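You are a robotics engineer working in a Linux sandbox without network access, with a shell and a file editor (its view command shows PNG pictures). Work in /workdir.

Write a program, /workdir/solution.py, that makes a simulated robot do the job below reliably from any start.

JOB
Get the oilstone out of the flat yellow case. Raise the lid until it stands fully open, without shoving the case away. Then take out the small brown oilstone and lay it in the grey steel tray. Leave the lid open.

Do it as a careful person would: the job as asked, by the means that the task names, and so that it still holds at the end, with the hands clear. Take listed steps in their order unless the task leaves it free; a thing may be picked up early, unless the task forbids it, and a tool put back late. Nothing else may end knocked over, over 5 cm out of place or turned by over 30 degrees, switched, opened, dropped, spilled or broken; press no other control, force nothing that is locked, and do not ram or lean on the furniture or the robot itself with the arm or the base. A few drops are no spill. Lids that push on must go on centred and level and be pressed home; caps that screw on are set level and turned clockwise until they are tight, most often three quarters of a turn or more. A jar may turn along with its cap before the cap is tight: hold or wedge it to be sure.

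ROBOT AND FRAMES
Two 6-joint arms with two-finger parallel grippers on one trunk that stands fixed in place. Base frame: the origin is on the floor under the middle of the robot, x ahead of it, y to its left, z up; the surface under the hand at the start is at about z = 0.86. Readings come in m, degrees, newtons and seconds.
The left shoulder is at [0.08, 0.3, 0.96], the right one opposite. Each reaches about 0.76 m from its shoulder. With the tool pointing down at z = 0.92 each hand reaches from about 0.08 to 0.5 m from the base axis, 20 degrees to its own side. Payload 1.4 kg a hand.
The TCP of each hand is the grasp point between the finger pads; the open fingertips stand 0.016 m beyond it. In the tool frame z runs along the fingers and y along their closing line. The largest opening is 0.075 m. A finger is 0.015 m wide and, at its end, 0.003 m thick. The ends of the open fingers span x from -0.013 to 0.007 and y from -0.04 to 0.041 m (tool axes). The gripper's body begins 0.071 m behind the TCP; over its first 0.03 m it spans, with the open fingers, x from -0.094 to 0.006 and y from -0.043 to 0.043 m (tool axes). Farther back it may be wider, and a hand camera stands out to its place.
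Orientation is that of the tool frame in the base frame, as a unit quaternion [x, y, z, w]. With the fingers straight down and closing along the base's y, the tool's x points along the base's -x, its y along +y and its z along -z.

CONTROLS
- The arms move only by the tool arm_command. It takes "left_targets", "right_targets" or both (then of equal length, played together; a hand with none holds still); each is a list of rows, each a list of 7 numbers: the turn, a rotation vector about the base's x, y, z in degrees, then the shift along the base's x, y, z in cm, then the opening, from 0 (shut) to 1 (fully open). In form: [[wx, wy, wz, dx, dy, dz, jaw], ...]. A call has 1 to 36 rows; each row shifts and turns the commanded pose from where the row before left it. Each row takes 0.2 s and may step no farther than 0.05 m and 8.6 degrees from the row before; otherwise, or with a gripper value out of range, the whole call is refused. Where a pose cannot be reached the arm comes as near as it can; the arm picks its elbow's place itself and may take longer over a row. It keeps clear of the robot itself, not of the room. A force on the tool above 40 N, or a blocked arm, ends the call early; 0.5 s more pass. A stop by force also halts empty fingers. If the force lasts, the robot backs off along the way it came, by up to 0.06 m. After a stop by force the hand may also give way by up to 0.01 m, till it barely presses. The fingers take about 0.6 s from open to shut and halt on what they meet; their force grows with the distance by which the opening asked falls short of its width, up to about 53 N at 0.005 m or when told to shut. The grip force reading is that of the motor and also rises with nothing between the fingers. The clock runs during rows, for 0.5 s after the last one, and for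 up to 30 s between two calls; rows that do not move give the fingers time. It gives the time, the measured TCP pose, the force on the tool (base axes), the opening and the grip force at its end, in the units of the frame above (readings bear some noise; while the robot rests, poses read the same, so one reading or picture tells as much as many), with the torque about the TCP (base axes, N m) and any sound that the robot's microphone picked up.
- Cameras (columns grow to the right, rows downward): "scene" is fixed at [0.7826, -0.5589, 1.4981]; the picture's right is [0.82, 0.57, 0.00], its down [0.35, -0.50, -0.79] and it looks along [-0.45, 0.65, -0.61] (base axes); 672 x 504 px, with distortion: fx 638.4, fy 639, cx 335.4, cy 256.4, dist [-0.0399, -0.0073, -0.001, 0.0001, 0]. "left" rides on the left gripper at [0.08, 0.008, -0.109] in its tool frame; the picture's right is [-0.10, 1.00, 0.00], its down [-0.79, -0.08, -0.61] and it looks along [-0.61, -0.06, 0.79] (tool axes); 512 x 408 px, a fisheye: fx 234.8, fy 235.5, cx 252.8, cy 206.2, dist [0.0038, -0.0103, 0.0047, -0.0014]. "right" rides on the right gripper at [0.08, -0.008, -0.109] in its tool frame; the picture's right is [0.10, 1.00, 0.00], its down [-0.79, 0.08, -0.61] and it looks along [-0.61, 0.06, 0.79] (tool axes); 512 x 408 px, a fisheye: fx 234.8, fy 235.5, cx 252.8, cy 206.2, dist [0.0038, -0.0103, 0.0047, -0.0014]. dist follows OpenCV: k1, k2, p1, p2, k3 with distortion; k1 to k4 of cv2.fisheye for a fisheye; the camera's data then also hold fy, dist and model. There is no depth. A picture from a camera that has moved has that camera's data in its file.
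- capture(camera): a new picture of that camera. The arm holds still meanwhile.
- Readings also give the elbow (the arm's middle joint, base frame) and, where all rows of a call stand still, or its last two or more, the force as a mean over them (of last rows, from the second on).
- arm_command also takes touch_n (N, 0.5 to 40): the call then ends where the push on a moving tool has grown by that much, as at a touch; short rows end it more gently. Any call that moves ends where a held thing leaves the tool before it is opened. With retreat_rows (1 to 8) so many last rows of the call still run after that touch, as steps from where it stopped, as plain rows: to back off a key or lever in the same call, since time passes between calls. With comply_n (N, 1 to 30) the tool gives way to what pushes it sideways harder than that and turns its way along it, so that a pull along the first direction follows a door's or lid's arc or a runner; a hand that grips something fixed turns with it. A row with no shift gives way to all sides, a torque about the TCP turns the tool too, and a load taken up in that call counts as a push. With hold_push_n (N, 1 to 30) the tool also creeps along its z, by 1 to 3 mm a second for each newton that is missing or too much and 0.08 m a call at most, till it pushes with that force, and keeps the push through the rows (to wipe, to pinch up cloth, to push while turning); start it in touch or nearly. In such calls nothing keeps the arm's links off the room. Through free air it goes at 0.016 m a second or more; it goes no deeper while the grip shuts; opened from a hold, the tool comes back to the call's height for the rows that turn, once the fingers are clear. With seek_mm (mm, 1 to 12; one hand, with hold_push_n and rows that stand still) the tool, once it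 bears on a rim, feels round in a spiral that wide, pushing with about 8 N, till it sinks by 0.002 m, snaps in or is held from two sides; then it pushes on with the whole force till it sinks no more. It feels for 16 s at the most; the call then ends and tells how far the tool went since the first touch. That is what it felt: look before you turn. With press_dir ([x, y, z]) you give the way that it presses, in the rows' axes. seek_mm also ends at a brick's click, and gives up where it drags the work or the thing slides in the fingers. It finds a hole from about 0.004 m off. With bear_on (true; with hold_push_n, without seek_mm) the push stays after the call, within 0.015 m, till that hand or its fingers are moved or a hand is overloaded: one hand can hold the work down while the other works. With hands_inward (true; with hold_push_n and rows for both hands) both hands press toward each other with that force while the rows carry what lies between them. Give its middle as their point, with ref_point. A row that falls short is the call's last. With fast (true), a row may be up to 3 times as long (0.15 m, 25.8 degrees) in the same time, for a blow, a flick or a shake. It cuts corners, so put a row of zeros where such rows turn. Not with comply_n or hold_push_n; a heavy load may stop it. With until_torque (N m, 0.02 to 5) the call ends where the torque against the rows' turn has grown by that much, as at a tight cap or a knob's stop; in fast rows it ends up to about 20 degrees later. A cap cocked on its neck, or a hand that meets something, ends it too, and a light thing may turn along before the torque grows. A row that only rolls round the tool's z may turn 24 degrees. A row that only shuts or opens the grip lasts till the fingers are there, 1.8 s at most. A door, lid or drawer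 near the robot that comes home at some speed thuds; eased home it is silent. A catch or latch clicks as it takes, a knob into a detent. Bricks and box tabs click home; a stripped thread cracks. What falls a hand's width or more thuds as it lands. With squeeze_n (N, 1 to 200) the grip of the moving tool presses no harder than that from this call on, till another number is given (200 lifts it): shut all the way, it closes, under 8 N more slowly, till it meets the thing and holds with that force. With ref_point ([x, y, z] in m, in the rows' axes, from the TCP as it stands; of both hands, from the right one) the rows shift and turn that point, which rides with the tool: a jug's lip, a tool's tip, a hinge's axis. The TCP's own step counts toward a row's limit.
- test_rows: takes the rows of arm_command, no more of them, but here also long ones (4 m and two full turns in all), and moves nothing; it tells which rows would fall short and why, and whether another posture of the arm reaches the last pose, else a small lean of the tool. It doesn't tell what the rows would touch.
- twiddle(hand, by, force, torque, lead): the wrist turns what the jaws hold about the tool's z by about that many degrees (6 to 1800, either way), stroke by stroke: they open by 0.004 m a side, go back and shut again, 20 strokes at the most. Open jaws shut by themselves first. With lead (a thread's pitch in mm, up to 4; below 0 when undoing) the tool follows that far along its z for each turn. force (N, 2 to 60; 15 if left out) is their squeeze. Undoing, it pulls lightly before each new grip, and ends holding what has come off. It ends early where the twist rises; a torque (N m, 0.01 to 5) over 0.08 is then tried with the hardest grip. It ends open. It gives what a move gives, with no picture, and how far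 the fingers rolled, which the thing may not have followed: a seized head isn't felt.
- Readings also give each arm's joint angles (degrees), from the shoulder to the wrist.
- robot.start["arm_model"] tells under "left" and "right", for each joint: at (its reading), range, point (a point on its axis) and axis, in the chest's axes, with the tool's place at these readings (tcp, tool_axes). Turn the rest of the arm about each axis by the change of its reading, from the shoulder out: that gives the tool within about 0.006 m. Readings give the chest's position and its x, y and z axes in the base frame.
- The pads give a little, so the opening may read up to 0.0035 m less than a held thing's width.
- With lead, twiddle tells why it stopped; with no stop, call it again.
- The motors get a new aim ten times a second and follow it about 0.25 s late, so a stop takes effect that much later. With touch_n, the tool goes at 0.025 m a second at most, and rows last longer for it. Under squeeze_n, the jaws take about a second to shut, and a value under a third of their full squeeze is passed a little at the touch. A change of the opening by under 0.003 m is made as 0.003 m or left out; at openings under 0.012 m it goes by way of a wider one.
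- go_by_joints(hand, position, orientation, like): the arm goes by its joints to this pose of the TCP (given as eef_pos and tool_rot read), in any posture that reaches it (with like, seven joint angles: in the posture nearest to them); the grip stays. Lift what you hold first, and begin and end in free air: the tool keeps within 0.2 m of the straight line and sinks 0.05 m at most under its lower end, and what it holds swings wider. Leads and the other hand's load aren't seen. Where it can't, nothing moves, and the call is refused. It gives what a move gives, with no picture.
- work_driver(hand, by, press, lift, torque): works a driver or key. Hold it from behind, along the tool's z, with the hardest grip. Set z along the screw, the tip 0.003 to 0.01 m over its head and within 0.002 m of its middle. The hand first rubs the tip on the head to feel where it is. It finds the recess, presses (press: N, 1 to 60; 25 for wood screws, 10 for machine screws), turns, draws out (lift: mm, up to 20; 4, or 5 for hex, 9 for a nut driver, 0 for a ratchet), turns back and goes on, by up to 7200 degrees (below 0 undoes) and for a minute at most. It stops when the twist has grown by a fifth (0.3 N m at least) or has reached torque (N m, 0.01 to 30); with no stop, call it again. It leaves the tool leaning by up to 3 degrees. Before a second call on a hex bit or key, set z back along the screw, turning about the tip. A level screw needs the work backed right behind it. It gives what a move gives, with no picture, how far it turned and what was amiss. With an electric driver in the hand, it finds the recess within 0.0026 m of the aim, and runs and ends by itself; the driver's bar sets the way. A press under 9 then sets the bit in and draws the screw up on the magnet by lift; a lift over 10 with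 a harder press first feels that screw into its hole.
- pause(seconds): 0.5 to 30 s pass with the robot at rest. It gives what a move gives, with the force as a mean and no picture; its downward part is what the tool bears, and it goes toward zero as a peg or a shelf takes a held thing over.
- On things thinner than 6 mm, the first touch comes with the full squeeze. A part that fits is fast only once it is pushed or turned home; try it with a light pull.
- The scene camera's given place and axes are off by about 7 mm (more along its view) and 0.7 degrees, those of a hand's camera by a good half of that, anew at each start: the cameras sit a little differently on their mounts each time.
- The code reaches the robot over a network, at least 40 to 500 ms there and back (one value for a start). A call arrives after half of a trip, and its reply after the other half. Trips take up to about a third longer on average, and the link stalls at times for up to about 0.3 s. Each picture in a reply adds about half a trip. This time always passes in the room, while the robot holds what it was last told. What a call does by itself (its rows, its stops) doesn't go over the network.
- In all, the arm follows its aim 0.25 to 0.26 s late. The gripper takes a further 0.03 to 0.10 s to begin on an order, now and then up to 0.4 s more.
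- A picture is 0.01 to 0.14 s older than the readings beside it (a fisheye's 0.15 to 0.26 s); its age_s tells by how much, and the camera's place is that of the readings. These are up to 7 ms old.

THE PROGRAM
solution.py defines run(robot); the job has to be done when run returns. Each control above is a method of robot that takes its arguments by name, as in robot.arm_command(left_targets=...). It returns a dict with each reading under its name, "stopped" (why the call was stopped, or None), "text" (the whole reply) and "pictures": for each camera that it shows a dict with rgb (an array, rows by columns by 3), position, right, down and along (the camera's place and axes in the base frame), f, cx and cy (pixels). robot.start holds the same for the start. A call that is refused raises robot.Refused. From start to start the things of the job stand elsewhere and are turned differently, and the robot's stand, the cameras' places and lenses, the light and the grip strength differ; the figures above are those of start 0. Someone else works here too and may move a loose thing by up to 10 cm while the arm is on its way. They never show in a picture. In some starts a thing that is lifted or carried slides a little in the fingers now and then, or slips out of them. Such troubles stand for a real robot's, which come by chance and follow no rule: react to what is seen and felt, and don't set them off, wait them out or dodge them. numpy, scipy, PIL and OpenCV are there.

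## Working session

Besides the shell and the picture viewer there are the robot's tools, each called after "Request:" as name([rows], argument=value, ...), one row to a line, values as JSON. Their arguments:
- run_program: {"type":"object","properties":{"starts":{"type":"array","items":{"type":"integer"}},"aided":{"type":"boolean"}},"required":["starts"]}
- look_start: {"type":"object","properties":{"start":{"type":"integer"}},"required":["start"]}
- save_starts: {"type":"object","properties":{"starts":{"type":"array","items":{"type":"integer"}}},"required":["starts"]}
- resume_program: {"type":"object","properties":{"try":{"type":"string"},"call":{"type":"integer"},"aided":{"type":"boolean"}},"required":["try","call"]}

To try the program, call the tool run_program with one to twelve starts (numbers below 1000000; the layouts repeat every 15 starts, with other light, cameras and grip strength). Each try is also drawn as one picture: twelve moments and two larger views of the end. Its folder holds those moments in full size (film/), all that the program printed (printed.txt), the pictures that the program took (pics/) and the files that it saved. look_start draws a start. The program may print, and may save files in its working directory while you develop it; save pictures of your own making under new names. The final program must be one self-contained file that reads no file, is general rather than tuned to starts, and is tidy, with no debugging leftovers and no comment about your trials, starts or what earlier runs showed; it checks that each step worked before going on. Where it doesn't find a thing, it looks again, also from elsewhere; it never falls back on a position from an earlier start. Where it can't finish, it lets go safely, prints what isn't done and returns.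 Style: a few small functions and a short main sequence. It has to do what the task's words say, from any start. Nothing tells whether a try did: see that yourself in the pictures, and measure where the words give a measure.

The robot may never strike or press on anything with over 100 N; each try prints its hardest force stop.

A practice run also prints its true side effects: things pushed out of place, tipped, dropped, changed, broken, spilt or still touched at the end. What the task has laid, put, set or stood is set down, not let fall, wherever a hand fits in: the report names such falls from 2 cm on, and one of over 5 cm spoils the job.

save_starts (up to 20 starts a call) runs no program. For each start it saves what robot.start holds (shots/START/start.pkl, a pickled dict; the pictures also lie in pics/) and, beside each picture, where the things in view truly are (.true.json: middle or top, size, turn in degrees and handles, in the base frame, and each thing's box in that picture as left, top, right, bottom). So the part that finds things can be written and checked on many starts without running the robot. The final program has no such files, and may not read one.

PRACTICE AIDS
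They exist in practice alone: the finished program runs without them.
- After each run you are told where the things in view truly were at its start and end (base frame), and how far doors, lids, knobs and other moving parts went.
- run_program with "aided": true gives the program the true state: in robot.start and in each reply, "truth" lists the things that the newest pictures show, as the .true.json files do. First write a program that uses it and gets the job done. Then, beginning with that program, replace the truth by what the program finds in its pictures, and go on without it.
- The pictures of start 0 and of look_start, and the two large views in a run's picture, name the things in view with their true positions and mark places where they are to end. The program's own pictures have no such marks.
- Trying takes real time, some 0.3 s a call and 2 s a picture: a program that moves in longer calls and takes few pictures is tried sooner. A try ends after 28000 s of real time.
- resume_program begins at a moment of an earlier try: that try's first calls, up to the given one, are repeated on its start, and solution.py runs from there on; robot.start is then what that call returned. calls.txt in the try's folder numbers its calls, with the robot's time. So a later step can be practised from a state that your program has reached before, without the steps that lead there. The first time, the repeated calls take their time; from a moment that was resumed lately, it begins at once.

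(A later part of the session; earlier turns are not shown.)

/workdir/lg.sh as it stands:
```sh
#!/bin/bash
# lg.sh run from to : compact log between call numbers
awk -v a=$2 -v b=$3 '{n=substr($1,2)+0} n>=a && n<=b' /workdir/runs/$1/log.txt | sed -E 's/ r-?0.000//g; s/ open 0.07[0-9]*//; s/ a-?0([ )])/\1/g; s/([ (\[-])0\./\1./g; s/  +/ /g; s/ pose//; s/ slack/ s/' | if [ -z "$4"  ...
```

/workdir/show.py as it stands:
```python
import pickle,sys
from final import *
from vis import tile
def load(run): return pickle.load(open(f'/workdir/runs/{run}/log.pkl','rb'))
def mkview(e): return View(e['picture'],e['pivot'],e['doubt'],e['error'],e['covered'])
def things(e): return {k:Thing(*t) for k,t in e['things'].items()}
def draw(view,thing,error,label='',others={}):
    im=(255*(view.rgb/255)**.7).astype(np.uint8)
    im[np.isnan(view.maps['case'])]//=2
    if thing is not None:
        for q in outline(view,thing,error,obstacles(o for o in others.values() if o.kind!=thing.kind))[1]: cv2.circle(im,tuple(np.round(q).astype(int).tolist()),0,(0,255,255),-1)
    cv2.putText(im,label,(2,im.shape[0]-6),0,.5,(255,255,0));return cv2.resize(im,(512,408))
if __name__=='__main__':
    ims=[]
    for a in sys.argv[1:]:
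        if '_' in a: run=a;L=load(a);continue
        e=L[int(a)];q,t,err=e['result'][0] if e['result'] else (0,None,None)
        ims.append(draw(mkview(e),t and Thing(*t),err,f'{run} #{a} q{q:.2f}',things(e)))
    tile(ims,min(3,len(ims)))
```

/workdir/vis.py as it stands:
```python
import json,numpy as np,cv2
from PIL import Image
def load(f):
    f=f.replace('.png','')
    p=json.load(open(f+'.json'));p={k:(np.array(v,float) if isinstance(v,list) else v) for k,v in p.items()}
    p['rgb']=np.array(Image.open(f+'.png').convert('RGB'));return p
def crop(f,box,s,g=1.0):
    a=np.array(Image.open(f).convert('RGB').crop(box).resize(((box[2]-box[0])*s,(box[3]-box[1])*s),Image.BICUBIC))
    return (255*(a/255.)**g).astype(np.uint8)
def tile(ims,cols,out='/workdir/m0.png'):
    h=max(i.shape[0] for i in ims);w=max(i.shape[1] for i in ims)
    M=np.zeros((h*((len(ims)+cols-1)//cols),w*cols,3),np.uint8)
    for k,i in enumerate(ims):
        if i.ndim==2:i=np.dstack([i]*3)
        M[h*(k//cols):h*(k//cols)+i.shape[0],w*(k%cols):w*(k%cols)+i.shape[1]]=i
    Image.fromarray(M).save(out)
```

Request:
run_program(starts=[0,1,2,3,4,6,8,9,10,11,14,22], aided=true)

```text
start 0: the program ran to its end; ended at 145 s after 98 calls; force stops 0; side effects: none; picture: runs/009_start0/film.png
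truly, at the start (base frame, m): electrode case lid middle [0.519, -0.15, 0.904], turned to -0.0 degrees (shut 0.0, open 110.0); oilstone middle [0.52, -0.15, 0.875], turned -90.0 degrees; arbor tray top [0.526, 0.172, 0.864], turned -171.0 degrees; arbor tray middle [0.526, 0.172, 0.88], turned -171.0 degrees; yellow electrode case middle [0.52, -0.15, 0.878], turned -90.0 degrees; left bench drawer middle [0.58, 0.28, 0.71], slid to 0.0 (shut 0.0, open 0.36); middle bench drawer middle [0.58, -0.2, 0.71], slid to 0.0 (shut 0.0, open 0.36); bright burr middle [0.71, 0.341, 0.866], slid to -0.0 (shut 0.0, open 0.003); nylon blank middle [0.71, -0.38, 0.882], turned -90.0 degrees; nylon pip middle [0.71, -0.38, 0.904], slid to -0.0 (shut 0.0, open 0.005); steel flat middle [0.71, 0.42, 0.866], turned -90.0 degrees; aluminium blank middle [0.695, -0.46, 0.882], turned -90.0 degrees; dull burr middle [0.77, 0.341, 0.866], slid to 0.0 (shut 0.0, open 0.003); knurled nut middle [0.75, -0.15, 0.898], turned -90.0 degrees; brass blank middle [0.69, -0.55, 0.882], turned -90.0 degrees; brass pip middle [0.69, -0.55, 0.904], slid to 0.0 (shut 0.0, open 0.005)
truly, at the end (base frame, m): electrode case lid middle [0.611, -0.15, 0.954], turned to 110.0 degrees (shut 0.0, open 110.0); oilstone middle [0.531, 0.163, 0.875], turned -171.0 degrees; arbor tray top [0.532, 0.165, 0.864], turned -170.0 degrees; arbor tray middle [0.532, 0.165, 0.88], turned -170.0 degrees; yellow electrode case middle [0.52, -0.15, 0.878], turned -90.0 degrees
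truly, parts that move: electrode case lid turns from 0 (shut) to 110 (open) degrees: -0 at the start, -0 to 110 on the way, 110 at the end; left bench drawer slides from 0 (shut) to 360 (open) mm: 0 at the start, 0 to 0 on the way, 0 at the end; middle bench drawer slides from 0 (shut) to 360 (open) mm: 0 at the start, 0 to 0 on the way, 0 at the end; bright burr slides from 0 (shut) to 3 (open) mm: -0 at the start, -0 to -0 on the way, -0 at the end; nylon pip slides from 0 (shut) to 5 (open) mm: -0 at the start, -0 to -0 on the way, -0 at the end; dull burr slides from 0 (shut) to 3 (open) mm: 0 at the start, 0 to 0 on the way, 0 at the end; brass pip slides from 0 (shut) to 5 (open) mm: 0 at the start, 0 to 0 on the way, 0 at the end; front bush slides from 0 (shut) to 16 (open) mm: 0 at the start, 0 to 0 on the way, 0 at the end
Done: the lid stands open and the oilstone lies in the tray.

start 1: the program ran to its end; ended at 122 s after 79 calls; force stops 0; side effects: none; picture: runs/009_start1/film.png
truly, at the start (base frame, m): electrode case lid middle [0.519, -0.15, 0.904], turned to -0.0 degrees (shut 0.0, open 110.0); oilstone middle [0.52, -0.15, 0.875], turned -90.0 degrees; arbor tray top [0.546, 0.112, 0.864], turned 136.0 degrees; yellow electrode case middle [0.52, -0.15, 0.878], turned -90.0 degrees; arbor tray middle [0.546, 0.112, 0.88], turned 136.0 degrees; left bench drawer middle [0.58, 0.28, 0.71], slid to 0.0 (shut 0.0, open 0.36); middle bench drawer middle [0.58, -0.2, 0.71], slid to 0.0 (shut 0.0, open 0.36); bright burr middle [0.71, 0.341, 0.866], slid to -0.0 (shut 0.0, open 0.003); nylon blank middle [0.71, -0.38, 0.882], turned -90.0 degrees; nylon pip middle [0.71, -0.38, 0.904], slid to -0.0 (shut 0.0, open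 0.005); steel flat middle [0.71, 0.42, 0.866], turned -90.0 degrees; aluminium blank middle [0.695, -0.46, 0.882], turned -90.0 degrees; aluminium pip middle [0.695, -0.46, 0.904], slid to -0.0 (shut 0.0, open 0.005); dull burr middle [0.77, 0.341, 0.866], slid to 0.0 (shut 0.0, open 0.003); knurled nut middle [0.75, -0.15, 0.898], turned -90.0 degrees; brass blank middle [0.69, -0.55, 0.882], turned -90.0 degrees
truly, at the end (base frame, m): electrode case lid middle [0.611, -0.15, 0.954], turned to 110.0 degrees (shut 0.0, open 110.0); oilstone middle [0.536, 0.124, 0.875], turned -106.0 degrees; arbor tray top [0.546, 0.112, 0.864], turned 136.0 degrees; yellow electrode case middle [0.52, -0.15, 0.878], turned -90.0 degrees; arbor tray middle [0.546, 0.112, 0.88], turned 136.0 degrees
truly, parts that move: electrode case lid turns from 0 (shut) to 110 (open) degrees: -0 at the start, -0 to 110 on the way, 110 at the end; left bench drawer slides from 0 (shut) to 360 (open) mm: 0 at the start, 0 to 0 on the way, 0 at the end; middle bench drawer slides from 0 (shut) to 360 (open) mm: 0 at the start, 0 to 0 on the way, 0 at the end; bright burr slides from 0 (shut) to 3 (open) mm: -0 at the start, -0 to -0 on the way, -0 at the end; nylon pip slides from 0 (shut) to 5 (open) mm: -0 at the start, -0 to -0 on the way, -0 at the end; aluminium pip slides from 0 (shut) to 5 (open) mm: -0 at the start, -0 to -0 on the way, -0 at the end; dull burr slides from 0 (shut) to 3 (open) mm: 0 at the start, 0 to 0 on the way, 0 at the end; brass pip slides from 0 (shut) to 5 (open) mm: 0 at the start, 0 to 0 on the way, 0 at the end
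Done: the lid stands open and the oilstone lies in the tray.

start 2: the program ran to its end; ended at 243 s after 147 calls; force stops 0; side effects: none; picture: runs/009_start2/film.png
truly, at the start (base frame, m): electrode case lid middle [0.519, -0.15, 0.904], turned to -0.0 degrees (shut 0.0, open 110.0); oilstone middle [0.52, -0.15, 0.875], turned -90.0 degrees; arbor tray top [0.498, 0.182, 0.864], turned 159.0 degrees; yellow electrode case middle [0.52, -0.15, 0.878], turned -90.0 degrees; arbor tray middle [0.498, 0.182, 0.88], turned 159.0 degrees; middle bench drawer middle [0.58, -0.2, 0.71], slid to 0.0 (shut 0.0, open 0.36); nylon blank middle [0.71, -0.38, 0.882], turned -90.0 degrees; nylon pip middle [0.71, -0.38, 0.904], slid to -0.0 (shut 0.0, open 0.005); left bench drawer middle [0.58, 0.28, 0.71], slid to 0.0 (shut 0.0, open 0.36); aluminium blank middle [0.695, -0.46, 0.882], turned -90.0 degrees; aluminium pip middle [0.695, -0.46, 0.904], slid to -0.0 (shut 0.0, open 0.005); brass blank middle [0.69, -0.55, 0.882], turned -90.0 degrees; knurled nut middle [0.75, -0.15, 0.898], turned -90.0 degrees; fixture plate middle [0.75, -0.11, 0.882], turned -90.0 degrees; bright burr middle [0.71, 0.341, 0.866], slid to -0.0 (shut 0.0, open 0.003); steel flat middle [0.71, 0.42, 0.866], turned -90.0 degrees
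truly, at the end (base frame, m): electrode case lid middle [0.611, -0.15, 0.954], turned to 110.0 degrees (shut 0.0, open 110.0); oilstone middle [0.501, 0.175, 0.875], turned 159.0 degrees; arbor tray top [0.498, 0.182, 0.864], turned 159.0 degrees; arbor tray middle [0.498, 0.182, 0.88], turned 159.0 degrees; yellow electrode case middle [0.52, -0.15, 0.878], turned -90.0 degrees; nylon pip middle [0.71, -0.38, 0.904], slid to -0.0 (shut 0.0, open 0.005)
truly, parts that move: electrode case lid turns from 0 (shut) to 110 (open) degrees: -0 at the start, -0 to 110 on the way, 110 at the end; middle bench drawer slides from 0 (shut) to 360 (open) mm: 0 at the start, 0 to 0 on the way, 0 at the end; nylon pip slides from 0 (shut) to 5 (open) mm: -0 at the start, -0 to -0 on the way, -0 at the end; left bench drawer slides from 0 (shut) to 360 (open) mm: 0 at the start, 0 to 0 on the way, 0 at the end; aluminium pip slides from 0 (shut) to 5 (open) mm: -0 at the start, -0 to -0 on the way, -0 at the end; bright burr slides from 0 (shut) to 3 (open) mm: -0 at the start, -0 to -0 on the way, -0 at the end; front bush slides from 0 (shut) to 16 (open) mm: 0 at the start, 0 to 0 on the way, 0 at the end; press ram slides from 0 (shut) to 60 (open) mm: 0 at the start, 0 to 0 on the way, 0 at the end
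Trying again: the stone is not where it was.
Trying again: the stone is not where it was.
Trying again: the stone is not where it was.
Trying again: the stone is not where it was.
Trying again: the stone is not between the fingers.
Done: the lid stands open and the oilstone lies in the tray.

start 3: the program ran to its end; ended at 135 s after 96 calls; force stops 0; side effects: none; picture: runs/009_start3/film.png
truly, at the start (base frame, m): electrode case lid middle [0.469, -0.2, 0.904], turned to -0.0 degrees (shut 0.0, open 110.0); oilstone middle [0.47, -0.2, 0.875], turned -90.0 degrees; arbor tray top [0.536, 0.03, 0.864], turned 111.0 degrees; yellow electrode case middle [0.47, -0.2, 0.878], turned -90.0 degrees; left bench drawer middle [0.53, 0.23, 0.71], slid to 0.0 (shut 0.0, open 0.36); steel flat middle [0.66, 0.37, 0.866], turned -90.0 degrees; middle bench drawer middle [0.53, -0.25, 0.71], slid to 0.0 (shut 0.0, open 0.36); arbor tray middle [0.536, 0.03, 0.88], turned 111.0 degrees; dull burr middle [0.72, 0.291, 0.866], slid to 0.0 (shut 0.0, open 0.003); steel flat middle [0.72, 0.37, 0.866], turned -90.0 degrees; nylon blank middle [0.66, -0.43, 0.882], turned -90.0 degrees; nylon pip middle [0.66, -0.43, 0.904], slid to -0.0 (shut 0.0, open 0.005); aluminium blank middle [0.645, -0.51, 0.882], turned -90.0 degrees; aluminium pip middle [0.645, -0.51, 0.904], slid to -0.0 (shut 0.0, open 0.005); knurled nut middle [0.7, -0.2, 0.898], turned -90.0 degrees; front bush middle [0.68, 0.0, 0.886], slid to 0.0 (shut 0.0, open 0.016)
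truly, at the end (base frame, m): electrode case lid middle [0.578, -0.201, 0.954], turned to 110.0 degrees (shut 0.0, open 110.0); oilstone middle [0.527, 0.04, 0.875], turned -114.0 degrees; arbor tray top [0.536, 0.03, 0.864], turned 111.0 degrees; yellow electrode case middle [0.487, -0.199, 0.878], turned -91.0 degrees; arbor tray middle [0.536, 0.03, 0.88], turned 111.0 degrees; bright burr middle [0.66, 0.291, 0.866], slid to -0.0 (shut 0.0, open 0.003); nylon pip middle [0.66, -0.43, 0.904], slid to -0.0 (shut 0.0, open 0.005); steel flat middle [0.66, 0.37, 0.866], turned -90.0 degrees; nylon blank middle [0.66, -0.43, 0.882], turned -90.0 degrees; middle bench drawer middle [0.53, -0.25, 0.71], slid to 0.0 (shut 0.0, open 0.36); aluminium pip middle [0.645, -0.51, 0.904], slid to -0.0 (shut 0.0, open 0.005); left bench drawer middle [0.53, 0.23, 0.71], slid to 0.0 (shut 0.0, open 0.36); aluminium blank middle [0.645, -0.51, 0.882], turned -90.0 degrees; knurled nut middle [0.7, -0.2, 0.898], turned -90.0 degrees
truly, parts that move: electrode case lid turns from 0 (shut) to 110 (open) degrees: -0 at the start, -0 to 110 on the way, 110 at the end; left bench drawer slides from 0 (shut) to 360 (open) mm: 0 at the start, 0 to 0 on the way, 0 at the end; middle bench drawer slides from 0 (shut) to 360 (open) mm: 0 at the start, 0 to 0 on the way, 0 at the end; dull burr slides from 0 (shut) to 3 (open) mm: 0 at the start, 0 to 0 on the way, 0 at the end; nylon pip slides from 0 (shut) to 5 (open) mm: -0 at the start, -0 to -0 on the way, -0 at the end; aluminium pip slides from 0 (shut) to 5 (open) mm: -0 at the start, -0 to -0 on the way, -0 at the end; front bush slides from 0 (shut) to 16 (open) mm: 0 at the start, 0 to 0 on the way, 0 at the end; rear bush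 slides from 0 (shut) to 16 (open) mm: 0 at the start, 0 to 0 on the way, 0 at the end
Done: the lid stands open and the oilstone lies in the tray.

start 4: the program ran to its end; ended at 176 s after 110 calls; force stops 0; side effects: none; picture: runs/009_start4/film.png
truly, at the start (base frame, m): electrode case lid middle [0.519, -0.15, 0.904], turned to -0.0 degrees (shut 0.0, open 110.0); oilstone middle [0.52, -0.15, 0.875], turned -90.0 degrees; arbor tray top [0.481, 0.214, 0.864], turned -18.0 degrees; yellow electrode case middle [0.52, -0.15, 0.878], turned -90.0 degrees; arbor tray middle [0.481, 0.214, 0.88], turned -18.0 degrees; middle bench drawer middle [0.58, -0.2, 0.71], slid to 0.0 (shut 0.0, open 0.36); nylon blank middle [0.71, -0.38, 0.882], turned -90.0 degrees; nylon pip middle [0.71, -0.38, 0.904], slid to -0.0 (shut 0.0, open 0.005); left bench drawer middle [0.58, 0.28, 0.71], slid to 0.0 (shut 0.0, open 0.36); aluminium blank middle [0.695, -0.46, 0.882], turned -90.0 degrees; aluminium pip middle [0.695, -0.46, 0.904], slid to -0.0 (shut 0.0, open 0.005); knurled nut middle [0.75, -0.15, 0.898], turned -90.0 degrees; brass blank middle [0.69, -0.55, 0.882], turned -90.0 degrees; brass pip middle [0.69, -0.55, 0.904], slid to 0.0 (shut 0.0, open 0.005); fixture plate middle [0.75, -0.11, 0.882], turned -90.0 degrees; bright burr middle [0.71, 0.341, 0.866], slid to -0.0 (shut 0.0, open 0.003)
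truly, at the end (base frame, m): electrode case lid middle [0.611, -0.15, 0.954], turned to 110.0 degrees (shut 0.0, open 110.0); oilstone middle [0.482, 0.212, 0.875], turned 160.0 degrees; arbor tray top [0.481, 0.214, 0.864], turned -18.0 degrees; arbor tray middle [0.481, 0.214, 0.88], turned -18.0 degrees; yellow electrode case middle [0.52, -0.15, 0.878], turned -90.0 degrees
truly, parts that move: electrode case lid turns from 0 (shut) to 110 (open) degrees: -0 at the start, -0 to 110 on the way, 110 at the end; middle bench drawer slides from 0 (shut) to 360 (open) mm: 0 at the start, 0 to 0 on the way, 0 at the end; nylon pip slides from 0 (shut) to 5 (open) mm: -0 at the start, -0 to -0 on the way, -0 at the end; left bench drawer slides from 0 (shut) to 360 (open) mm: 0 at the start, 0 to 0 on the way, 0 at the end; aluminium pip slides from 0 (shut) to 5 (open) mm: -0 at the start, -0 to -0 on the way, -0 at the end; brass pip slides from 0 (shut) to 5 (open) mm: 0 at the start, 0 to 0 on the way, 0 at the end; bright burr slides from 0 (shut) to 3 (open) mm: -0 at the start, -0 to -0 on the way, -0 at the end; front bush slides from 0 (shut) to 16 (open) mm: 0 at the start, 0 to 0 on the way, 0 at the end
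Done: the lid stands open and the oilstone lies in the tray.

start 6: the program ran to its end; ended at 123 s after 87 calls; force stops 0; side effects: none; picture: runs/009_start6/film.png
truly, at the start (base frame, m): electrode case lid middle [0.519, -0.25, 0.904], turned to -0.0 degrees (shut 0.0, open 110.0); arbor tray top [0.494, -0.001, 0.864], turned 96.0 degrees; yellow electrode case middle [0.52, -0.25, 0.878], turned -90.0 degrees; middle bench drawer middle [0.58, -0.3, 0.71], slid to 0.0 (shut 0.0, open 0.36); left bench drawer middle [0.58, 0.18, 0.71], slid to 0.0 (shut 0.0, open 0.36); arbor tray middle [0.494, -0.001, 0.88], turned 96.0 degrees; steel flat middle [0.71, 0.32, 0.866], turned -90.0 degrees; bright burr middle [0.71, 0.241, 0.866], slid to -0.0 (shut 0.0, open 0.003); knurled nut middle [0.75, -0.25, 0.898], turned -90.0 degrees; nylon blank middle [0.71, -0.48, 0.882], turned -90.0 degrees; nylon pip middle [0.71, -0.48, 0.904], slid to -0.0 (shut 0.0, open 0.005); fixture plate middle [0.75, -0.21, 0.882], turned -90.0 degrees; knurled nut middle [0.75, -0.17, 0.898], turned -90.0 degrees; steel flat middle [0.77, 0.32, 0.866], turned -90.0 degrees; dull burr middle [0.77, 0.241, 0.866], slid to 0.0 (shut 0.0, open 0.003); aluminium blank middle [0.695, -0.56, 0.882], turned -90.0 degrees
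truly, at the end (base frame, m): electrode case lid middle [0.612, -0.25, 0.954], turned to 110.0 degrees (shut 0.0, open 110.0); oilstone middle [0.496, -0.011, 0.875], turned -84.0 degrees; arbor tray top [0.494, -0.001, 0.864], turned 96.0 degrees; yellow electrode case middle [0.521, -0.25, 0.878], turned -90.0 degrees; arbor tray middle [0.494, -0.001, 0.88], turned 96.0 degrees
truly, parts that move: electrode case lid turns from 0 (shut) to 110 (open) degrees: -0 at the start, -0 to 110 on the way, 110 at the end; middle bench drawer slides from 0 (shut) to 360 (open) mm: 0 at the start, 0 to 0 on the way, 0 at the end; left bench drawer slides from 0 (shut) to 360 (open) mm: 0 at the start, 0 to 0 on the way, 0 at the end; bright burr slides from 0 (shut) to 3 (open) mm: -0 at the start, -0 to -0 on the way, -0 at the end; nylon pip slides from 0 (shut) to 5 (open) mm: -0 at the start, -0 to -0 on the way, -0 at the end; dull burr slides from 0 (shut) to 3 (open) mm: 0 at the start, 0 to 0 on the way, 0 at the end; aluminium pip slides from 0 (shut) to 5 (open) mm: -0 at the start, -0 to -0 on the way, -0 at the end; front bush slides from 0 (shut) to 16 (open) mm: 0 at the start, 0 to 0 on the way, 0 at the end
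Done: the lid stands open and the oilstone lies in the tray.

start 8: the program ran to its end; ended at 187 s after 120 calls; force stops 0; side effects: none; picture: runs/009_start8/film.png
truly, at the start (base frame, m): electrode case lid middle [0.519, -0.15, 0.904], turned to -0.0 degrees (shut 0.0, open 110.0); oilstone middle [0.52, -0.15, 0.875], turned -90.0 degrees; arbor tray top [0.539, 0.17, 0.864], turned 159.0 degrees; arbor tray middle [0.539, 0.17, 0.88], turned 159.0 degrees; yellow electrode case middle [0.52, -0.15, 0.878], turned -90.0 degrees; left bench drawer middle [0.58, 0.28, 0.71], slid to 0.0 (shut 0.0, open 0.36); middle bench drawer middle [0.58, -0.2, 0.71], slid to 0.0 (shut 0.0, open 0.36); bright burr middle [0.71, 0.341, 0.866], slid to -0.0 (shut 0.0, open 0.003); nylon blank middle [0.71, -0.38, 0.882], turned -90.0 degrees; nylon pip middle [0.71, -0.38, 0.904], slid to -0.0 (shut 0.0, open 0.005); steel flat middle [0.71, 0.42, 0.866], turned -90.0 degrees; aluminium blank middle [0.695, -0.46, 0.882], turned -90.0 degrees; dull burr middle [0.77, 0.341, 0.866], slid to 0.0 (shut 0.0, open 0.003); knurled nut middle [0.75, -0.15, 0.898], turned -90.0 degrees; brass blank middle [0.69, -0.55, 0.882], turned -90.0 degrees; brass pip middle [0.69, -0.55, 0.904], slid to 0.0 (shut 0.0, open 0.005)
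truly, at the end (base frame, m): electrode case lid middle [0.611, -0.15, 0.954], turned to 110.0 degrees (shut 0.0, open 110.0); oilstone middle [0.542, 0.167, 0.875], turned 158.0 degrees; arbor tray top [0.539, 0.17, 0.864], turned 159.0 degrees; yellow electrode case middle [0.521, -0.15, 0.878], turned -90.0 degrees; arbor tray middle [0.539, 0.17, 0.88], turned 159.0 degrees
truly, parts that move: electrode case lid turns from 0 (shut) to 110 (open) degrees: -0 at the start, -0 to 110 on the way, 110 at the end; left bench drawer slides from 0 (shut) to 360 (open) mm: 0 at the start, 0 to 0 on the way, 0 at the end; middle bench drawer slides from 0 (shut) to 360 (open) mm: 0 at the start, 0 to 0 on the way, 0 at the end; bright burr slides from 0 (shut) to 3 (open) mm: -0 at the start, -0 to -0 on the way, -0 at the end; nylon pip slides from 0 (shut) to 5 (open) mm: -0 at the start, -0 to -0 on the way, -0 at the end; dull burr slides from 0 (shut) to 3 (open) mm: 0 at the start, 0 to 0 on the way, 0 at the end; brass pip slides from 0 (shut) to 5 (open) mm: 0 at the start, 0 to 0 on the way, 0 at the end; front bush slides from 0 (shut) to 16 (open) mm: 0 at the start, 0 to 0 on the way, 0 at the end
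Trying again: the stone is not between the fingers.
Done: the lid stands open and the oilstone lies in the tray.

start 9: the program ran to its end; ended at 131 s after 85 calls; force stops 0; side effects: none; picture: runs/009_start9/film.png
truly, at the start (base frame, m): electrode case lid middle [0.469, -0.25, 0.904], turned to -0.0 degrees (shut 0.0, open 110.0); oilstone middle [0.47, -0.25, 0.875], turned -90.0 degrees; arbor tray top [0.53, 0.076, 0.864], turned 122.0 degrees; yellow electrode case middle [0.47, -0.25, 0.878], turned -90.0 degrees; left bench drawer middle [0.53, 0.18, 0.71], slid to 0.0 (shut 0.0, open 0.36); arbor tray middle [0.53, 0.076, 0.88], turned 122.0 degrees; steel flat middle [0.66, 0.32, 0.866], turned -90.0 degrees; bright burr middle [0.66, 0.241, 0.866], slid to -0.0 (shut 0.0, open 0.003); middle bench drawer middle [0.53, -0.3, 0.71], slid to 0.0 (shut 0.0, open 0.36); steel flat middle [0.72, 0.32, 0.866], turned -90.0 degrees; knurled nut middle [0.7, -0.25, 0.898], turned -90.0 degrees; nylon blank middle [0.66, -0.48, 0.882], turned -90.0 degrees; fixture plate middle [0.7, -0.21, 0.882], turned -90.0 degrees; knurled nut middle [0.7, -0.17, 0.898], turned -90.0 degrees; aluminium blank middle [0.645, -0.56, 0.882], turned -90.0 degrees; aluminium pip middle [0.645, -0.56, 0.904], slid to -0.0 (shut 0.0, open 0.005)
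truly, at the end (base frame, m): electrode case lid middle [0.56, -0.25, 0.954], turned to 110.0 degrees (shut 0.0, open 110.0); oilstone middle [0.543, 0.051, 0.875], turned -104.0 degrees; arbor tray top [0.53, 0.076, 0.864], turned 122.0 degrees; yellow electrode case middle [0.47, -0.25, 0.878], turned -90.0 degrees; arbor tray middle [0.53, 0.076, 0.88], turned 122.0 degrees; steel flat middle [0.66, 0.32, 0.866], turned -90.0 degrees; bright burr middle [0.66, 0.241, 0.866], slid to -0.0 (shut 0.0, open 0.003); middle bench drawer middle [0.53, -0.3, 0.71], slid to 0.0 (shut 0.0, open 0.36); nylon blank middle [0.66, -0.48, 0.882], turned -90.0 degrees
truly, parts that move: electrode case lid turns from 0 (shut) to 110 (open) degrees: -0 at the start, -0 to 110 on the way, 110 at the end; left bench drawer slides from 0 (shut) to 360 (open) mm: 0 at the start, 0 to 0 on the way, 0 at the end; bright burr slides from 0 (shut) to 3 (open) mm: -0 at the start, -0 to -0 on the way, -0 at the end; middle bench drawer slides from 0 (shut) to 360 (open) mm: 0 at the start, 0 to 0 on the way, 0 at the end; aluminium pip slides from 0 (shut) to 5 (open) mm: -0 at the start, -0 to -0 on the way, -0 at the end; front bush slides from 0 (shut) to 16 (open) mm: 0 at the start, 0 to 0 on the way, 0 at the end; press ram slides from 0 (shut) to 60 (open) mm: 0 at the start, 0 to 0 on the way, 0 at the end; rear bush slides from 0 (shut) to 16 (open) mm: 0 at the start, 0 to 0 on the way, 0 at the end
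Done: the lid stands open and the oilstone lies in the tray.

start 10: the program ran to its end; ended at 201 s after 136 calls; force stops 0; side effects: none; picture: runs/009_start10/film.png
truly, at the start (base frame, m): electrode case lid middle [0.519, -0.2, 0.904], turned to -0.0 degrees (shut 0.0, open 110.0); oilstone middle [0.52, -0.2, 0.875], turned -90.0 degrees; arbor tray top [0.574, 0.124, 0.864], turned 54.0 degrees; yellow electrode case middle [0.52, -0.2, 0.878], turned -90.0 degrees; arbor tray middle [0.574, 0.124, 0.88], turned 54.0 degrees; middle bench drawer middle [0.58, -0.25, 0.71], slid to 0.0 (shut 0.0, open 0.36); left bench drawer middle [0.58, 0.23, 0.71], slid to 0.0 (shut 0.0, open 0.36); bright burr middle [0.71, 0.291, 0.866], slid to -0.0 (shut 0.0, open 0.003); steel flat middle [0.71, 0.37, 0.866], turned -90.0 degrees; nylon blank middle [0.71, -0.43, 0.882], turned -90.0 degrees; aluminium blank middle [0.695, -0.51, 0.882], turned -90.0 degrees; aluminium pip middle [0.695, -0.51, 0.904], slid to -0.0 (shut 0.0, open 0.005); knurled nut middle [0.75, -0.2, 0.898], turned -90.0 degrees; dull burr middle [0.77, 0.291, 0.866], slid to 0.0 (shut 0.0, open 0.003); steel flat middle [0.77, 0.37, 0.866], turned -90.0 degrees; fixture plate middle [0.75, -0.16, 0.882], turned -90.0 degrees
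truly, at the end (base frame, m): electrode case lid middle [0.614, -0.2, 0.954], turned to 110.0 degrees (shut 0.0, open 110.0); oilstone middle [0.576, 0.125, 0.875], turned -141.0 degrees; arbor tray top [0.574, 0.124, 0.864], turned 54.0 degrees; yellow electrode case middle [0.523, -0.2, 0.878], turned -90.0 degrees; arbor tray middle [0.574, 0.124, 0.88], turned 54.0 degrees
truly, parts that move: electrode case lid turns from 0 (shut) to 110 (open) degrees: -0 at the start, -0 to 110 on the way, 110 at the end; middle bench drawer slides from 0 (shut) to 360 (open) mm: 0 at the start, 0 to 0 on the way, 0 at the end; left bench drawer slides from 0 (shut) to 360 (open) mm: 0 at the start, 0 to 0 on the way, 0 at the end; bright burr slides from 0 (shut) to 3 (open) mm: -0 at the start, -0 to -0 on the way, -0 at the end; aluminium pip slides from 0 (shut) to 5 (open) mm: -0 at the start, -0 to -0 on the way, -0 at the end; dull burr slides from 0 (shut) to 3 (open) mm: 0 at the start, 0 to 0 on the way, 0 at the end; brass pip slides from 0 (shut) to 5 (open) mm: 0 at the start, 0 to 0 on the way, 0 at the end; front bush slides from 0 (shut) to 16 (open) mm: 0 at the start, 0 to 0 on the way, 0 at the end
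Trying again: the stone is not between the fingers.
Done: the lid stands open and the oilstone lies in the tray.

start 11: the program ran to its end; ended at 239 s after 137 calls; force stops 0; side effects: none; picture: runs/009_start11/film.png
truly, at the start (base frame, m): electrode case lid middle [0.519, -0.25, 0.904], turned to -0.0 degrees (shut 0.0, open 110.0); oilstone middle [0.52, -0.25, 0.875], turned -90.0 degrees; arbor tray top [0.521, 0.162, 0.864], turned -107.0 degrees; yellow electrode case middle [0.52, -0.25, 0.878], turned -90.0 degrees; arbor tray middle [0.521, 0.162, 0.88], turned -107.0 degrees; middle bench drawer middle [0.58, -0.3, 0.71], slid to 0.0 (shut 0.0, open 0.36); left bench drawer middle [0.58, 0.18, 0.71], slid to 0.0 (shut 0.0, open 0.36); steel flat middle [0.71, 0.32, 0.866], turned -90.0 degrees; bright burr middle [0.71, 0.241, 0.866], slid to -0.0 (shut 0.0, open 0.003); knurled nut middle [0.75, -0.25, 0.898], turned -90.0 degrees; nylon blank middle [0.71, -0.48, 0.882], turned -90.0 degrees; nylon pip middle [0.71, -0.48, 0.904], slid to -0.0 (shut 0.0, open 0.005); fixture plate middle [0.75, -0.21, 0.882], turned -90.0 degrees; steel flat middle [0.77, 0.32, 0.866], turned -90.0 degrees; knurled nut middle [0.75, -0.17, 0.898], turned -90.0 degrees; dull burr middle [0.77, 0.241, 0.866], slid to 0.0 (shut 0.0, open 0.003)
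truly, at the end (base frame, m): electrode case lid middle [0.611, -0.25, 0.954], turned to 110.0 degrees (shut 0.0, open 110.0); oilstone middle [0.526, 0.167, 0.875], turned -92.0 degrees; arbor tray top [0.521, 0.162, 0.864], turned -107.0 degrees; yellow electrode case middle [0.52, -0.25, 0.878], turned -90.0 degrees; arbor tray middle [0.521, 0.162, 0.88], turned -107.0 degrees
truly, parts that move: electrode case lid turns from 0 (shut) to 110 (open) degrees: -0 at the start, -0 to 110 on the way, 110 at the end; middle bench drawer slides from 0 (shut) to 360 (open) mm: 0 at the start, 0 to 0 on the way, 0 at the end; left bench drawer slides from 0 (shut) to 360 (open) mm: 0 at the start, 0 to 0 on the way, 0 at the end; bright burr slides from 0 (shut) to 3 (open) mm: -0 at the start, -0 to -0 on the way, -0 at the end; nylon pip slides from 0 (shut) to 5 (open) mm: -0 at the start, -0 to -0 on the way, -0 at the end; dull burr slides from 0 (shut) to 3 (open) mm: 0 at the start, 0 to 0 on the way, 0 at the end; aluminium pip slides from 0 (shut) to 5 (open) mm: -0 at the start, -0 to -0 on the way, -0 at the end; front bush slides from 0 (shut) to 16 (open) mm: 0 at the start, 0 to 0 on the way, 0 at the end
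Not done: open_case did not succeed.

start 14: the program ran to its end; ended at 137 s after 94 calls; force stops 0; side effects: none; picture: runs/009_start14/film.png
truly, at the start (base frame, m): electrode case lid middle [0.519, -0.25, 0.904], turned to -0.0 degrees (shut 0.0, open 110.0); oilstone middle [0.52, -0.25, 0.875], turned -90.0 degrees; arbor tray top [0.523, 0.118, 0.864], turned -8.0 degrees; arbor tray middle [0.523, 0.118, 0.88], turned -8.0 degrees; left bench drawer middle [0.58, 0.18, 0.71], slid to 0.0 (shut 0.0, open 0.36); steel flat middle [0.71, 0.32, 0.866], turned -90.0 degrees; steel flat middle [0.77, 0.32, 0.866], turned -90.0 degrees; right bench drawer middle [0.58, -0.78, 0.71], slid to 0.0 (shut 0.0, open 0.36); yellow electrode case middle [0.52, -0.25, 0.878], turned -90.0 degrees; brass blank middle [0.69, -0.65, 0.882], turned -90.0 degrees; aluminium blank middle [0.695, -0.56, 0.882], turned -90.0 degrees
truly, at the end (base frame, m): electrode case lid middle [0.614, -0.251, 0.954], turned to 110.0 degrees (shut 0.0, open 110.0); oilstone middle [0.481, 0.118, 0.875], turned -158.0 degrees; arbor tray top [0.523, 0.118, 0.864], turned -8.0 degrees; yellow electrode case middle [0.523, -0.25, 0.878], turned -90.0 degrees; arbor tray middle [0.523, 0.118, 0.88], turned -8.0 degrees
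truly, parts that move: electrode case lid turns from 0 (shut) to 110 (open) degrees: -0 at the start, -0 to 110 on the way, 110 at the end; left bench drawer slides from 0 (shut) to 360 (open) mm: 0 at the start, 0 to 0 on the way, 0 at the end; right bench drawer slides from 0 (shut) to 360 (open) mm: 0 at the start, 0 to 0 on the way, 0 at the end; front bush slides from 0 (shut) to 16 (open) mm: 0 at the start, 0 to 0 on the way, 0 at the end; press ram slides from 0 (shut) to 60 (open) mm: 0 at the start, 0 to 0 on the way, 0 at the end; rear bush slides from 0 (shut) to 16 (open) mm: 0 at the start, 0 to 0 on the way, 0 at the end; middle bench drawer slides from 0 (shut) to 360 (open) mm: 0 at the start, 0 to 0 on the way, 0 at the end; brass pip slides from 0 (shut) to 5 (open) mm: 0 at the start, 0 to 0 on the way, 0 at the end
Trying again: the tray is not where it was.
Trying again: the stone met something on its way down.
Done: the lid stands open and the oilstone lies in the tray.

start 22: the program ran to its end; ended at 158 s after 103 calls; force stops 0; side effects: none; picture: runs/009_start22/film.png
truly, at the start (base frame, m): electrode case lid middle [0.569, -0.2, 0.904], turned to -0.0 degrees (shut 0.0, open 110.0); oilstone middle [0.57, -0.2, 0.875], turned -90.0 degrees; arbor tray top [0.63, 0.16, 0.864], turned -144.0 degrees; yellow electrode case middle [0.57, -0.2, 0.878], turned -90.0 degrees; arbor tray middle [0.63, 0.16, 0.88], turned -144.0 degrees; middle bench drawer middle [0.63, -0.25, 0.71], slid to 0.0 (shut 0.0, open 0.36); left bench drawer middle [0.63, 0.23, 0.71], slid to 0.0 (shut 0.0, open 0.36); steel flat middle [0.76, 0.37, 0.866], turned -90.0 degrees; nylon blank middle [0.76, -0.43, 0.882], turned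 -90.0 degrees; aluminium blank middle [0.745, -0.51, 0.882], turned -90.0 degrees; knurled nut middle [0.8, -0.2, 0.898], turned -90.0 degrees; fixture plate middle [0.8, -0.16, 0.882], turned -90.0 degrees; steel flat middle [0.82, 0.37, 0.866], turned -90.0 degrees; knurled nut middle [0.8, -0.12, 0.898], turned -90.0 degrees
truly, at the end (base frame, m): electrode case lid middle [0.664, -0.2, 0.954], turned to 110.0 degrees (shut 0.0, open 110.0); oilstone middle [0.614, 0.153, 0.875], turned -174.0 degrees; arbor tray top [0.63, 0.16, 0.864], turned -144.0 degrees; yellow electrode case middle [0.573, -0.199, 0.878], turned -90.0 degrees; arbor tray middle [0.63, 0.16, 0.88], turned -144.0 degrees
truly, parts that move: electrode case lid turns from 0 (shut) to 110 (open) degrees: -0 at the start, -0 to 110 on the way, 110 at the end; middle bench drawer slides from 0 (shut) to 360 (open) mm: 0 at the start, 0 to 0 on the way, 0 at the end; left bench drawer slides from 0 (shut) to 360 (open) mm: 0 at the start, 0 to 0 on the way, 0 at the end; front bush slides from 0 (shut) to 16 (open) mm: 0 at the start, 0 to 0 on the way, 0 at the end; press ram slides from 0 (shut) to 60 (open) mm: 0 at the start, 0 to 0 on the way, 0 at the end; rear bush slides from 0 (shut) to 16 (open) mm: 0 at the start, 0 to 0 on the way, 0 at the end; press lever turns from 0 (shut) to 150 (open) degrees: 0 at the start, 0 to 0 on the way, 0 at the end; aluminium pip slides from 0 (shut) to 5 (open) mm: -0 at the start, -0 to -0 on the way, -0 at the end
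Done: the lid stands open and the oilstone lies in the tray.
```

```bash
cd /workdir && python summ.py '009*'
```

```text
009_start0 lid |pick r36 [51]off2 rel(r3 a1) |pick l30 [79]off4 rel(r4 a0) || lag lid 14 case 0/0 [106, 107] t0.68#22 c0.65#9 s0.51#21
009_start1 lid |pick r36 [53]off1 rel(r4 a19) || lag lid 13 case 0/0 [107, 107] t0.61#15 c0.63#9 s0.56#12
009_start2 lid |pick r36 [57]off8 slid11 rel(r0 a2) |pick l30 ![74]tone is not where it was |pick l30 ![79]tone is not where it was |pick l30 ![84]tone is not where it was |pick l30 ![89]tone is not where it was |pick l30 [104]off6 ![105] not between the fingers |pick l30 [118]off6 rel(r4 a1) lid || lag lid 15 case 0/0 [106, 87, 108, 108, 111, 107] t0.74#3 c0.61#9 s0.32#35
009_start3 lid |pick r36 [60]off4 rel(r4 a5) lid || lag lid 13 case 14/17 [109, 91, 107, 107, 109, 108] t0.73#19 c0.63#8 s0.65#13
009_start4 lid |pick r30 [51]off2 slid15 rel(r0 a4) |pick l30 [79]off2 rel(r4 a0) lid || lag lid 14 case 0/0 [110, 79, 107, 106, 108, 110] t0.70#3 c0.65#9 s0.41#22
009_start6 lid |pick r30 [54]off1 slid15 rel(r4 a1) lid || lag lid 16 case 1/1 [106, 96, 107, 109, 106] t0.78#19 c0.35#7 s0.53#14
009_start8 lid |pick r36 [55]off6 rel(r0 a1) |pick l30 [86]off4 ![87] not between the fingers |pick l30 [102]off4 rel(r4 a1) || lag lid 15 case 1/1 [108, 107] t0.67#16 c0.61#9 s0.55#12
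009_start9 lid |pick r36 [52]off3 slid20 rel(r4 a4) lid || lag lid 13 case 0/0 [109, 103, 107, 108, 109] t0.78#3 c0.63#9 s0.57#12
009_start10 lid |pick r30 [52]off4 ![53] not between the fingers |pick r30 [71]off5 rel(r0 a2) |pick l36 [102]off1 rel(r4 a1) lid || lag lid 15 case 3/3 [107, 97, 107, 107, 110, 107] t0.64#21 c0.62#9 s0.41#28
009_start11 lid |pick r22 [55]off2 slid11 rel(r0 a1) |pick l30 [87]off3 rel(r4 a1) lid lid lid || lag lid 15 case 0/0 [109, 103, 110, 110, 103, 110, 110, 100, 110, 109] t0.73#20 c0.61#9 s0.43#12
009_start14 lid |pick r36 [60]off1 ![63]tray is not where it was slid15 ![71]omething on its way down rel(r4 a6) || lag lid 15 case 2/3 [109, 105] t0.19#17 c0.63#9 s0.44#12
009_start22 lid |pick r36 [57]off6 rel(r0 a2) |pick l36 [84]off4 rel(r4 a0) || lag lid 16 case 0/3 [108, 106] t0.61#15 c0.62#8 s0.53#12
```

```bash
cd /workdir && ./lg.sh 009_start3 18 40 c | grep -v see | awk 'NR>3' | cut -c1-110 | sed -E 's/\] \[[^]]*\] lag/] lag/; s/ s [0-9.]*//'; echo; ./lg.sh 009_start0 80 91 | cut -c1-130; echo; ./lg.sh 009_start14 60 82| cut -c1-130; python show.py 009_start6 7 009_start14 17 009_start2 35 009_start4 22 009_start10 28 009_start11 12
```

```text
[22] r 1 [ .42 -.199 .062] lag [-5. -3. -6.] case(.470 -.200 0)
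[23] r 1 [ .421 -.198 .063] lag [-5. -3. -7.] case(.471 -.200 0)
[24] r 2 [ .422 -.198 .07 ] lag [ -5. -3. -11.] case(.472 -.200 0)
[25] r 2 [ .422 -.198 .08 ] lag [ -5. -3. -12.] case(.472 -.200 0 a2)
[26] r 2 [ .424 -.197 .092] lag [ -4. -3. -11.] case(.472 -.200 0 a7)
[27] r 2 [ .425 -.196 .104] lag [ -4. -2. -10.] case(.472 -.200 0 a12)
[28] r 2 [ .428 -.197 .114] lag [ -3. -1. -10.] case(.472 -.200 0 a16)
[29] r 2 [ .431 -.197 .125] lag [ -3. -. -10.] case(.472 -.200 0 a21)
[30] r 4 [ .441 -.198 .144] lag [ -3. -. -10.] case(.472 -.200 0 a32)
[31] r 4 [ .457 -.199 .166] lag [-3. -1. -3.] case(.472 -.200 0 a43)
[32] r 4 [ .48 -.199 .177] lag [-3. -1. 2.] case(.484 -.201 -1 a51)
[33] r 4 [ .504 -.198 .176] lag [-1. . -.] case(.484 -.201 -1 a61)
[34] r 4 [ .52 -.198 .183] lag [-2. . -2.] case(.484 -.201 -1 a70)
[35] r 4 [ .539 -.199 .189] lag [-1. -. .] case(.484 -.201 -1 a81)
[36] r 4 [ .558 -.198 .187] lag [-2. . -.] case(.484 -.201 -1 a90)
[37] r 4 [ .577 -.2 .183] lag [-2. -. -.] case(.484 -.201 -1 a107)
[38] r 2 [ .582 -.199 .181] lag [-2. -. -1.] case(.484 -.201 -1 a110)
[39] r 6 [ .558 -.199 .178] lag [ 4. -1. -3.] case(.484 -.201 -1 a110)
[40] r 16 [ .432 -.208 .141] lag [-. 2. 1.] case(.484 -.201 -1 a110)

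[80] l 7 [ .517 -.002 .096] [-26. 15. 26.] lag [-3. 3. -4.] s 9.8 open .0246 stone(.518 .009 178 r0.073)
[80] >> set_down left
[81] l 7 [.522 .159 .085] [-26. 12. 21.] lag [ -5. . -12.] s 43.9 open .0246 stone(.523 .164 -171 a2 r0.061)
[82] see#22 tray(.528 .163 8) true tray(.526 .172 -171) err [-6.4 .2 3.3] [.68, .68, .48]
[83] l 5 [.523 .162 .068] [-27. 11. 22.] lag [-3. . -2.] s 48.6 open .0246 stone(.524 .169 -171 a2 r0.045)
[84] l 2 [.521 .162 .059] [-27. 12. 21.] lag [-4. 1. -1.] s 50.5 open .0246 stone(.522 .170 -171 a2 r0.036)
[85] l 1 [.522 .162 .059] [-27. 11. 21.] lag [-4. . -.] s 50.9 open .0246 stone(.523 .169 -171 a2 r0.036)
[86] l 1 [.521 .162 .056] [-27. 11. 21.] lag [-4. . -1.] s 51.2 open .0246 stone(.522 .169 -171 a2 r0.033)
[87] l 5 [.522 .161 .034] [-27. 11. 22.] lag [-3. -. 1.] s 56.1 open .0246 stone(.524 .168 -171 a2 r0.011)
[88] l 1 [.522 .162 .031] [-27. 11. 21.] lag [-3. -. -.] s 56.6 open .0246 stone(.523 .169 -171 a2 r0.009)
[88] >> let_go left
[89] l 5 [.526 .16 .025] [-28. 11. 21.] lag [ . -2. 6.] s 59.0 open .0246 stone(.527 .168 -171 a1 r0.004)
[90] l 5 [.526 .161 .025] [-29. 11. 21.] lag [ 1. -1. 17.] s 61.4 open .0246 stone(.527 .167 -171 r0.004)
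[91] l 2 [.529 .163 .025] [-30. 12. 21.] lag [ 4. . 17.] s 61.4 open .0476 stone(.532 .161 -170 r0.004)

[60] r 2 [ .515 -.233 .03 ] [-9. 36. 75.] lag [ 1. 2. 16.] s 24.3 open .0244 stone(.518 -.250 -91 r0.004)
[61] r 8 [ .513 -.235 .102] [-8. 35. 76.] lag [-2. -. 2.] s 5.2 open .0244 stone(.516 -.252 -91 a1 r0.074)
[61] >> set_down right
[62] r 18 [.496 .099 .089] [-38. -8. -18.] lag [-4. -5. -8.] s 3.5 open .0244 stone(.484 .082 -154 a1 r0.053)
[63] see#17 tray(.546 .047 46) true tray(.523 .118 -8) err [ 3.2 4.4 -1.2] [.19, .24, .2, .05]
[63] !! Setback set_down the tray is not where it was
[64] r 5 [.448 .041 .128] [-26. -. -.] lag [ -5. -. -12.] s 2.6 open .0244 stone(.438 .022 -136 a14 r0.087)
[65] see#18 tray(.527 .125 -12) true tray(.523 .118 -8) err [-3.7 -1.9 .6] [.74, .27, .14]
[65] >> set_down right
[66] r 6 [.499 .122 .093] [-38. -9. -26.] lag [-3. -6. -4.] s 1.6 open .0244 stone(.487 .107 -159 a8 r0.067)
[67] see#19 tray(.522 .133 -11) true tray(.523 .118 -8) err [-6.2 -2.5 -. ] [.5, .25, .17, .1]
[68] r 7 [.496 .136 .058] [-37. -10. -26.] lag [-3. -5. -2.] s 2.5 open .0244 stone(.485 .120 -159 a7 r0.035)
[69] r 1 [.496 .135 .05 ] [-36. -10. -26.] lag [ -3. -5. -10.] s 3.0 open .0244 stone(.484 .119 -159 a7 r0.026)
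[70] r 1 [.498 .136 .064] [-37. -10. -26.] lag [-2. -4. -1.] s 1.8 open .0244 stone(.486 .121 -159 a8 r0.040)
[71] r 1 [.494 .132 .039] [-35. -10. -26.] lag [ -4. -7. -20.] s 3.8 open .0244 stone(.481 .116 -159 a6 r0.016)
[71] !! Setback set_down the stone met something on its way down
[72] r 4 [.496 .136 .089] [-39. -9. -26.] lag [ -2. -4. -11.] s 2.2 open .0244 stone(.483 .121 -159 a9 r0.062)
[73] r 6 [.438 .055 .128] [-24. -. -.] lag [ -1. -1. -12.] s 3.3 open .0244 stone(.429 .035 -134 a11 r0.104)
[74] see#20 tray(.525 .125 -12) true tray(.523 .118 -8) err [-4. -1.9 .3] [.71, .54, .12]
[74] >> set_down right
[75] r 5 [.495 .121 .099] [-38. -9. -26.] lag [-5. -6. 2.] s 2.0 open .0244 stone(.483 .105 -159 a8 r0.073)
[76] see#21 tray(.520 .133 -11) true tray(.523 .118 -8) err [-7.7 -2.4 .4] [.53, .3, .18, .1]
[77] r 7 [.499 .134 .053] [-36. -9. -26.] lag [-1. -7. -2.] s 1.8 open .0244 stone(.485 .118 -158 a7 r0.032)
[78] r 1 [.494 .136 .052] [-35. -9. -26.] lag [-2. -5. -6.] s 2.1 open .0244 stone(.481 .120 -158 a7 r0.031)
[79] r 1 [.495 .134 .052] [-35. -9. -26.] lag [ -2. -5. -10.] s 1.6 open .0244 stone(.481 .119 -158 a7 r0.031)
[80] r 1 [.495 .136 .053] [-36. -9. -26.] lag [ -2. -4. -13.] s 3.1 open .0244 stone(.482 .120 -158 a7 r0.031)
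[81] r 4 [.492 .133 .037] [-34. -9. -26.] lag [-5. -5. -8.] s 3.2 open .0244 stone(.479 .118 -158 a6 r0.017)
[82] r 1 [.496 .136 .04 ] [-35. -9. -26.] lag [-2. -3. -.] s 2.8 open .0244 stone(.483 .121 -158 a7 r0.020)
```

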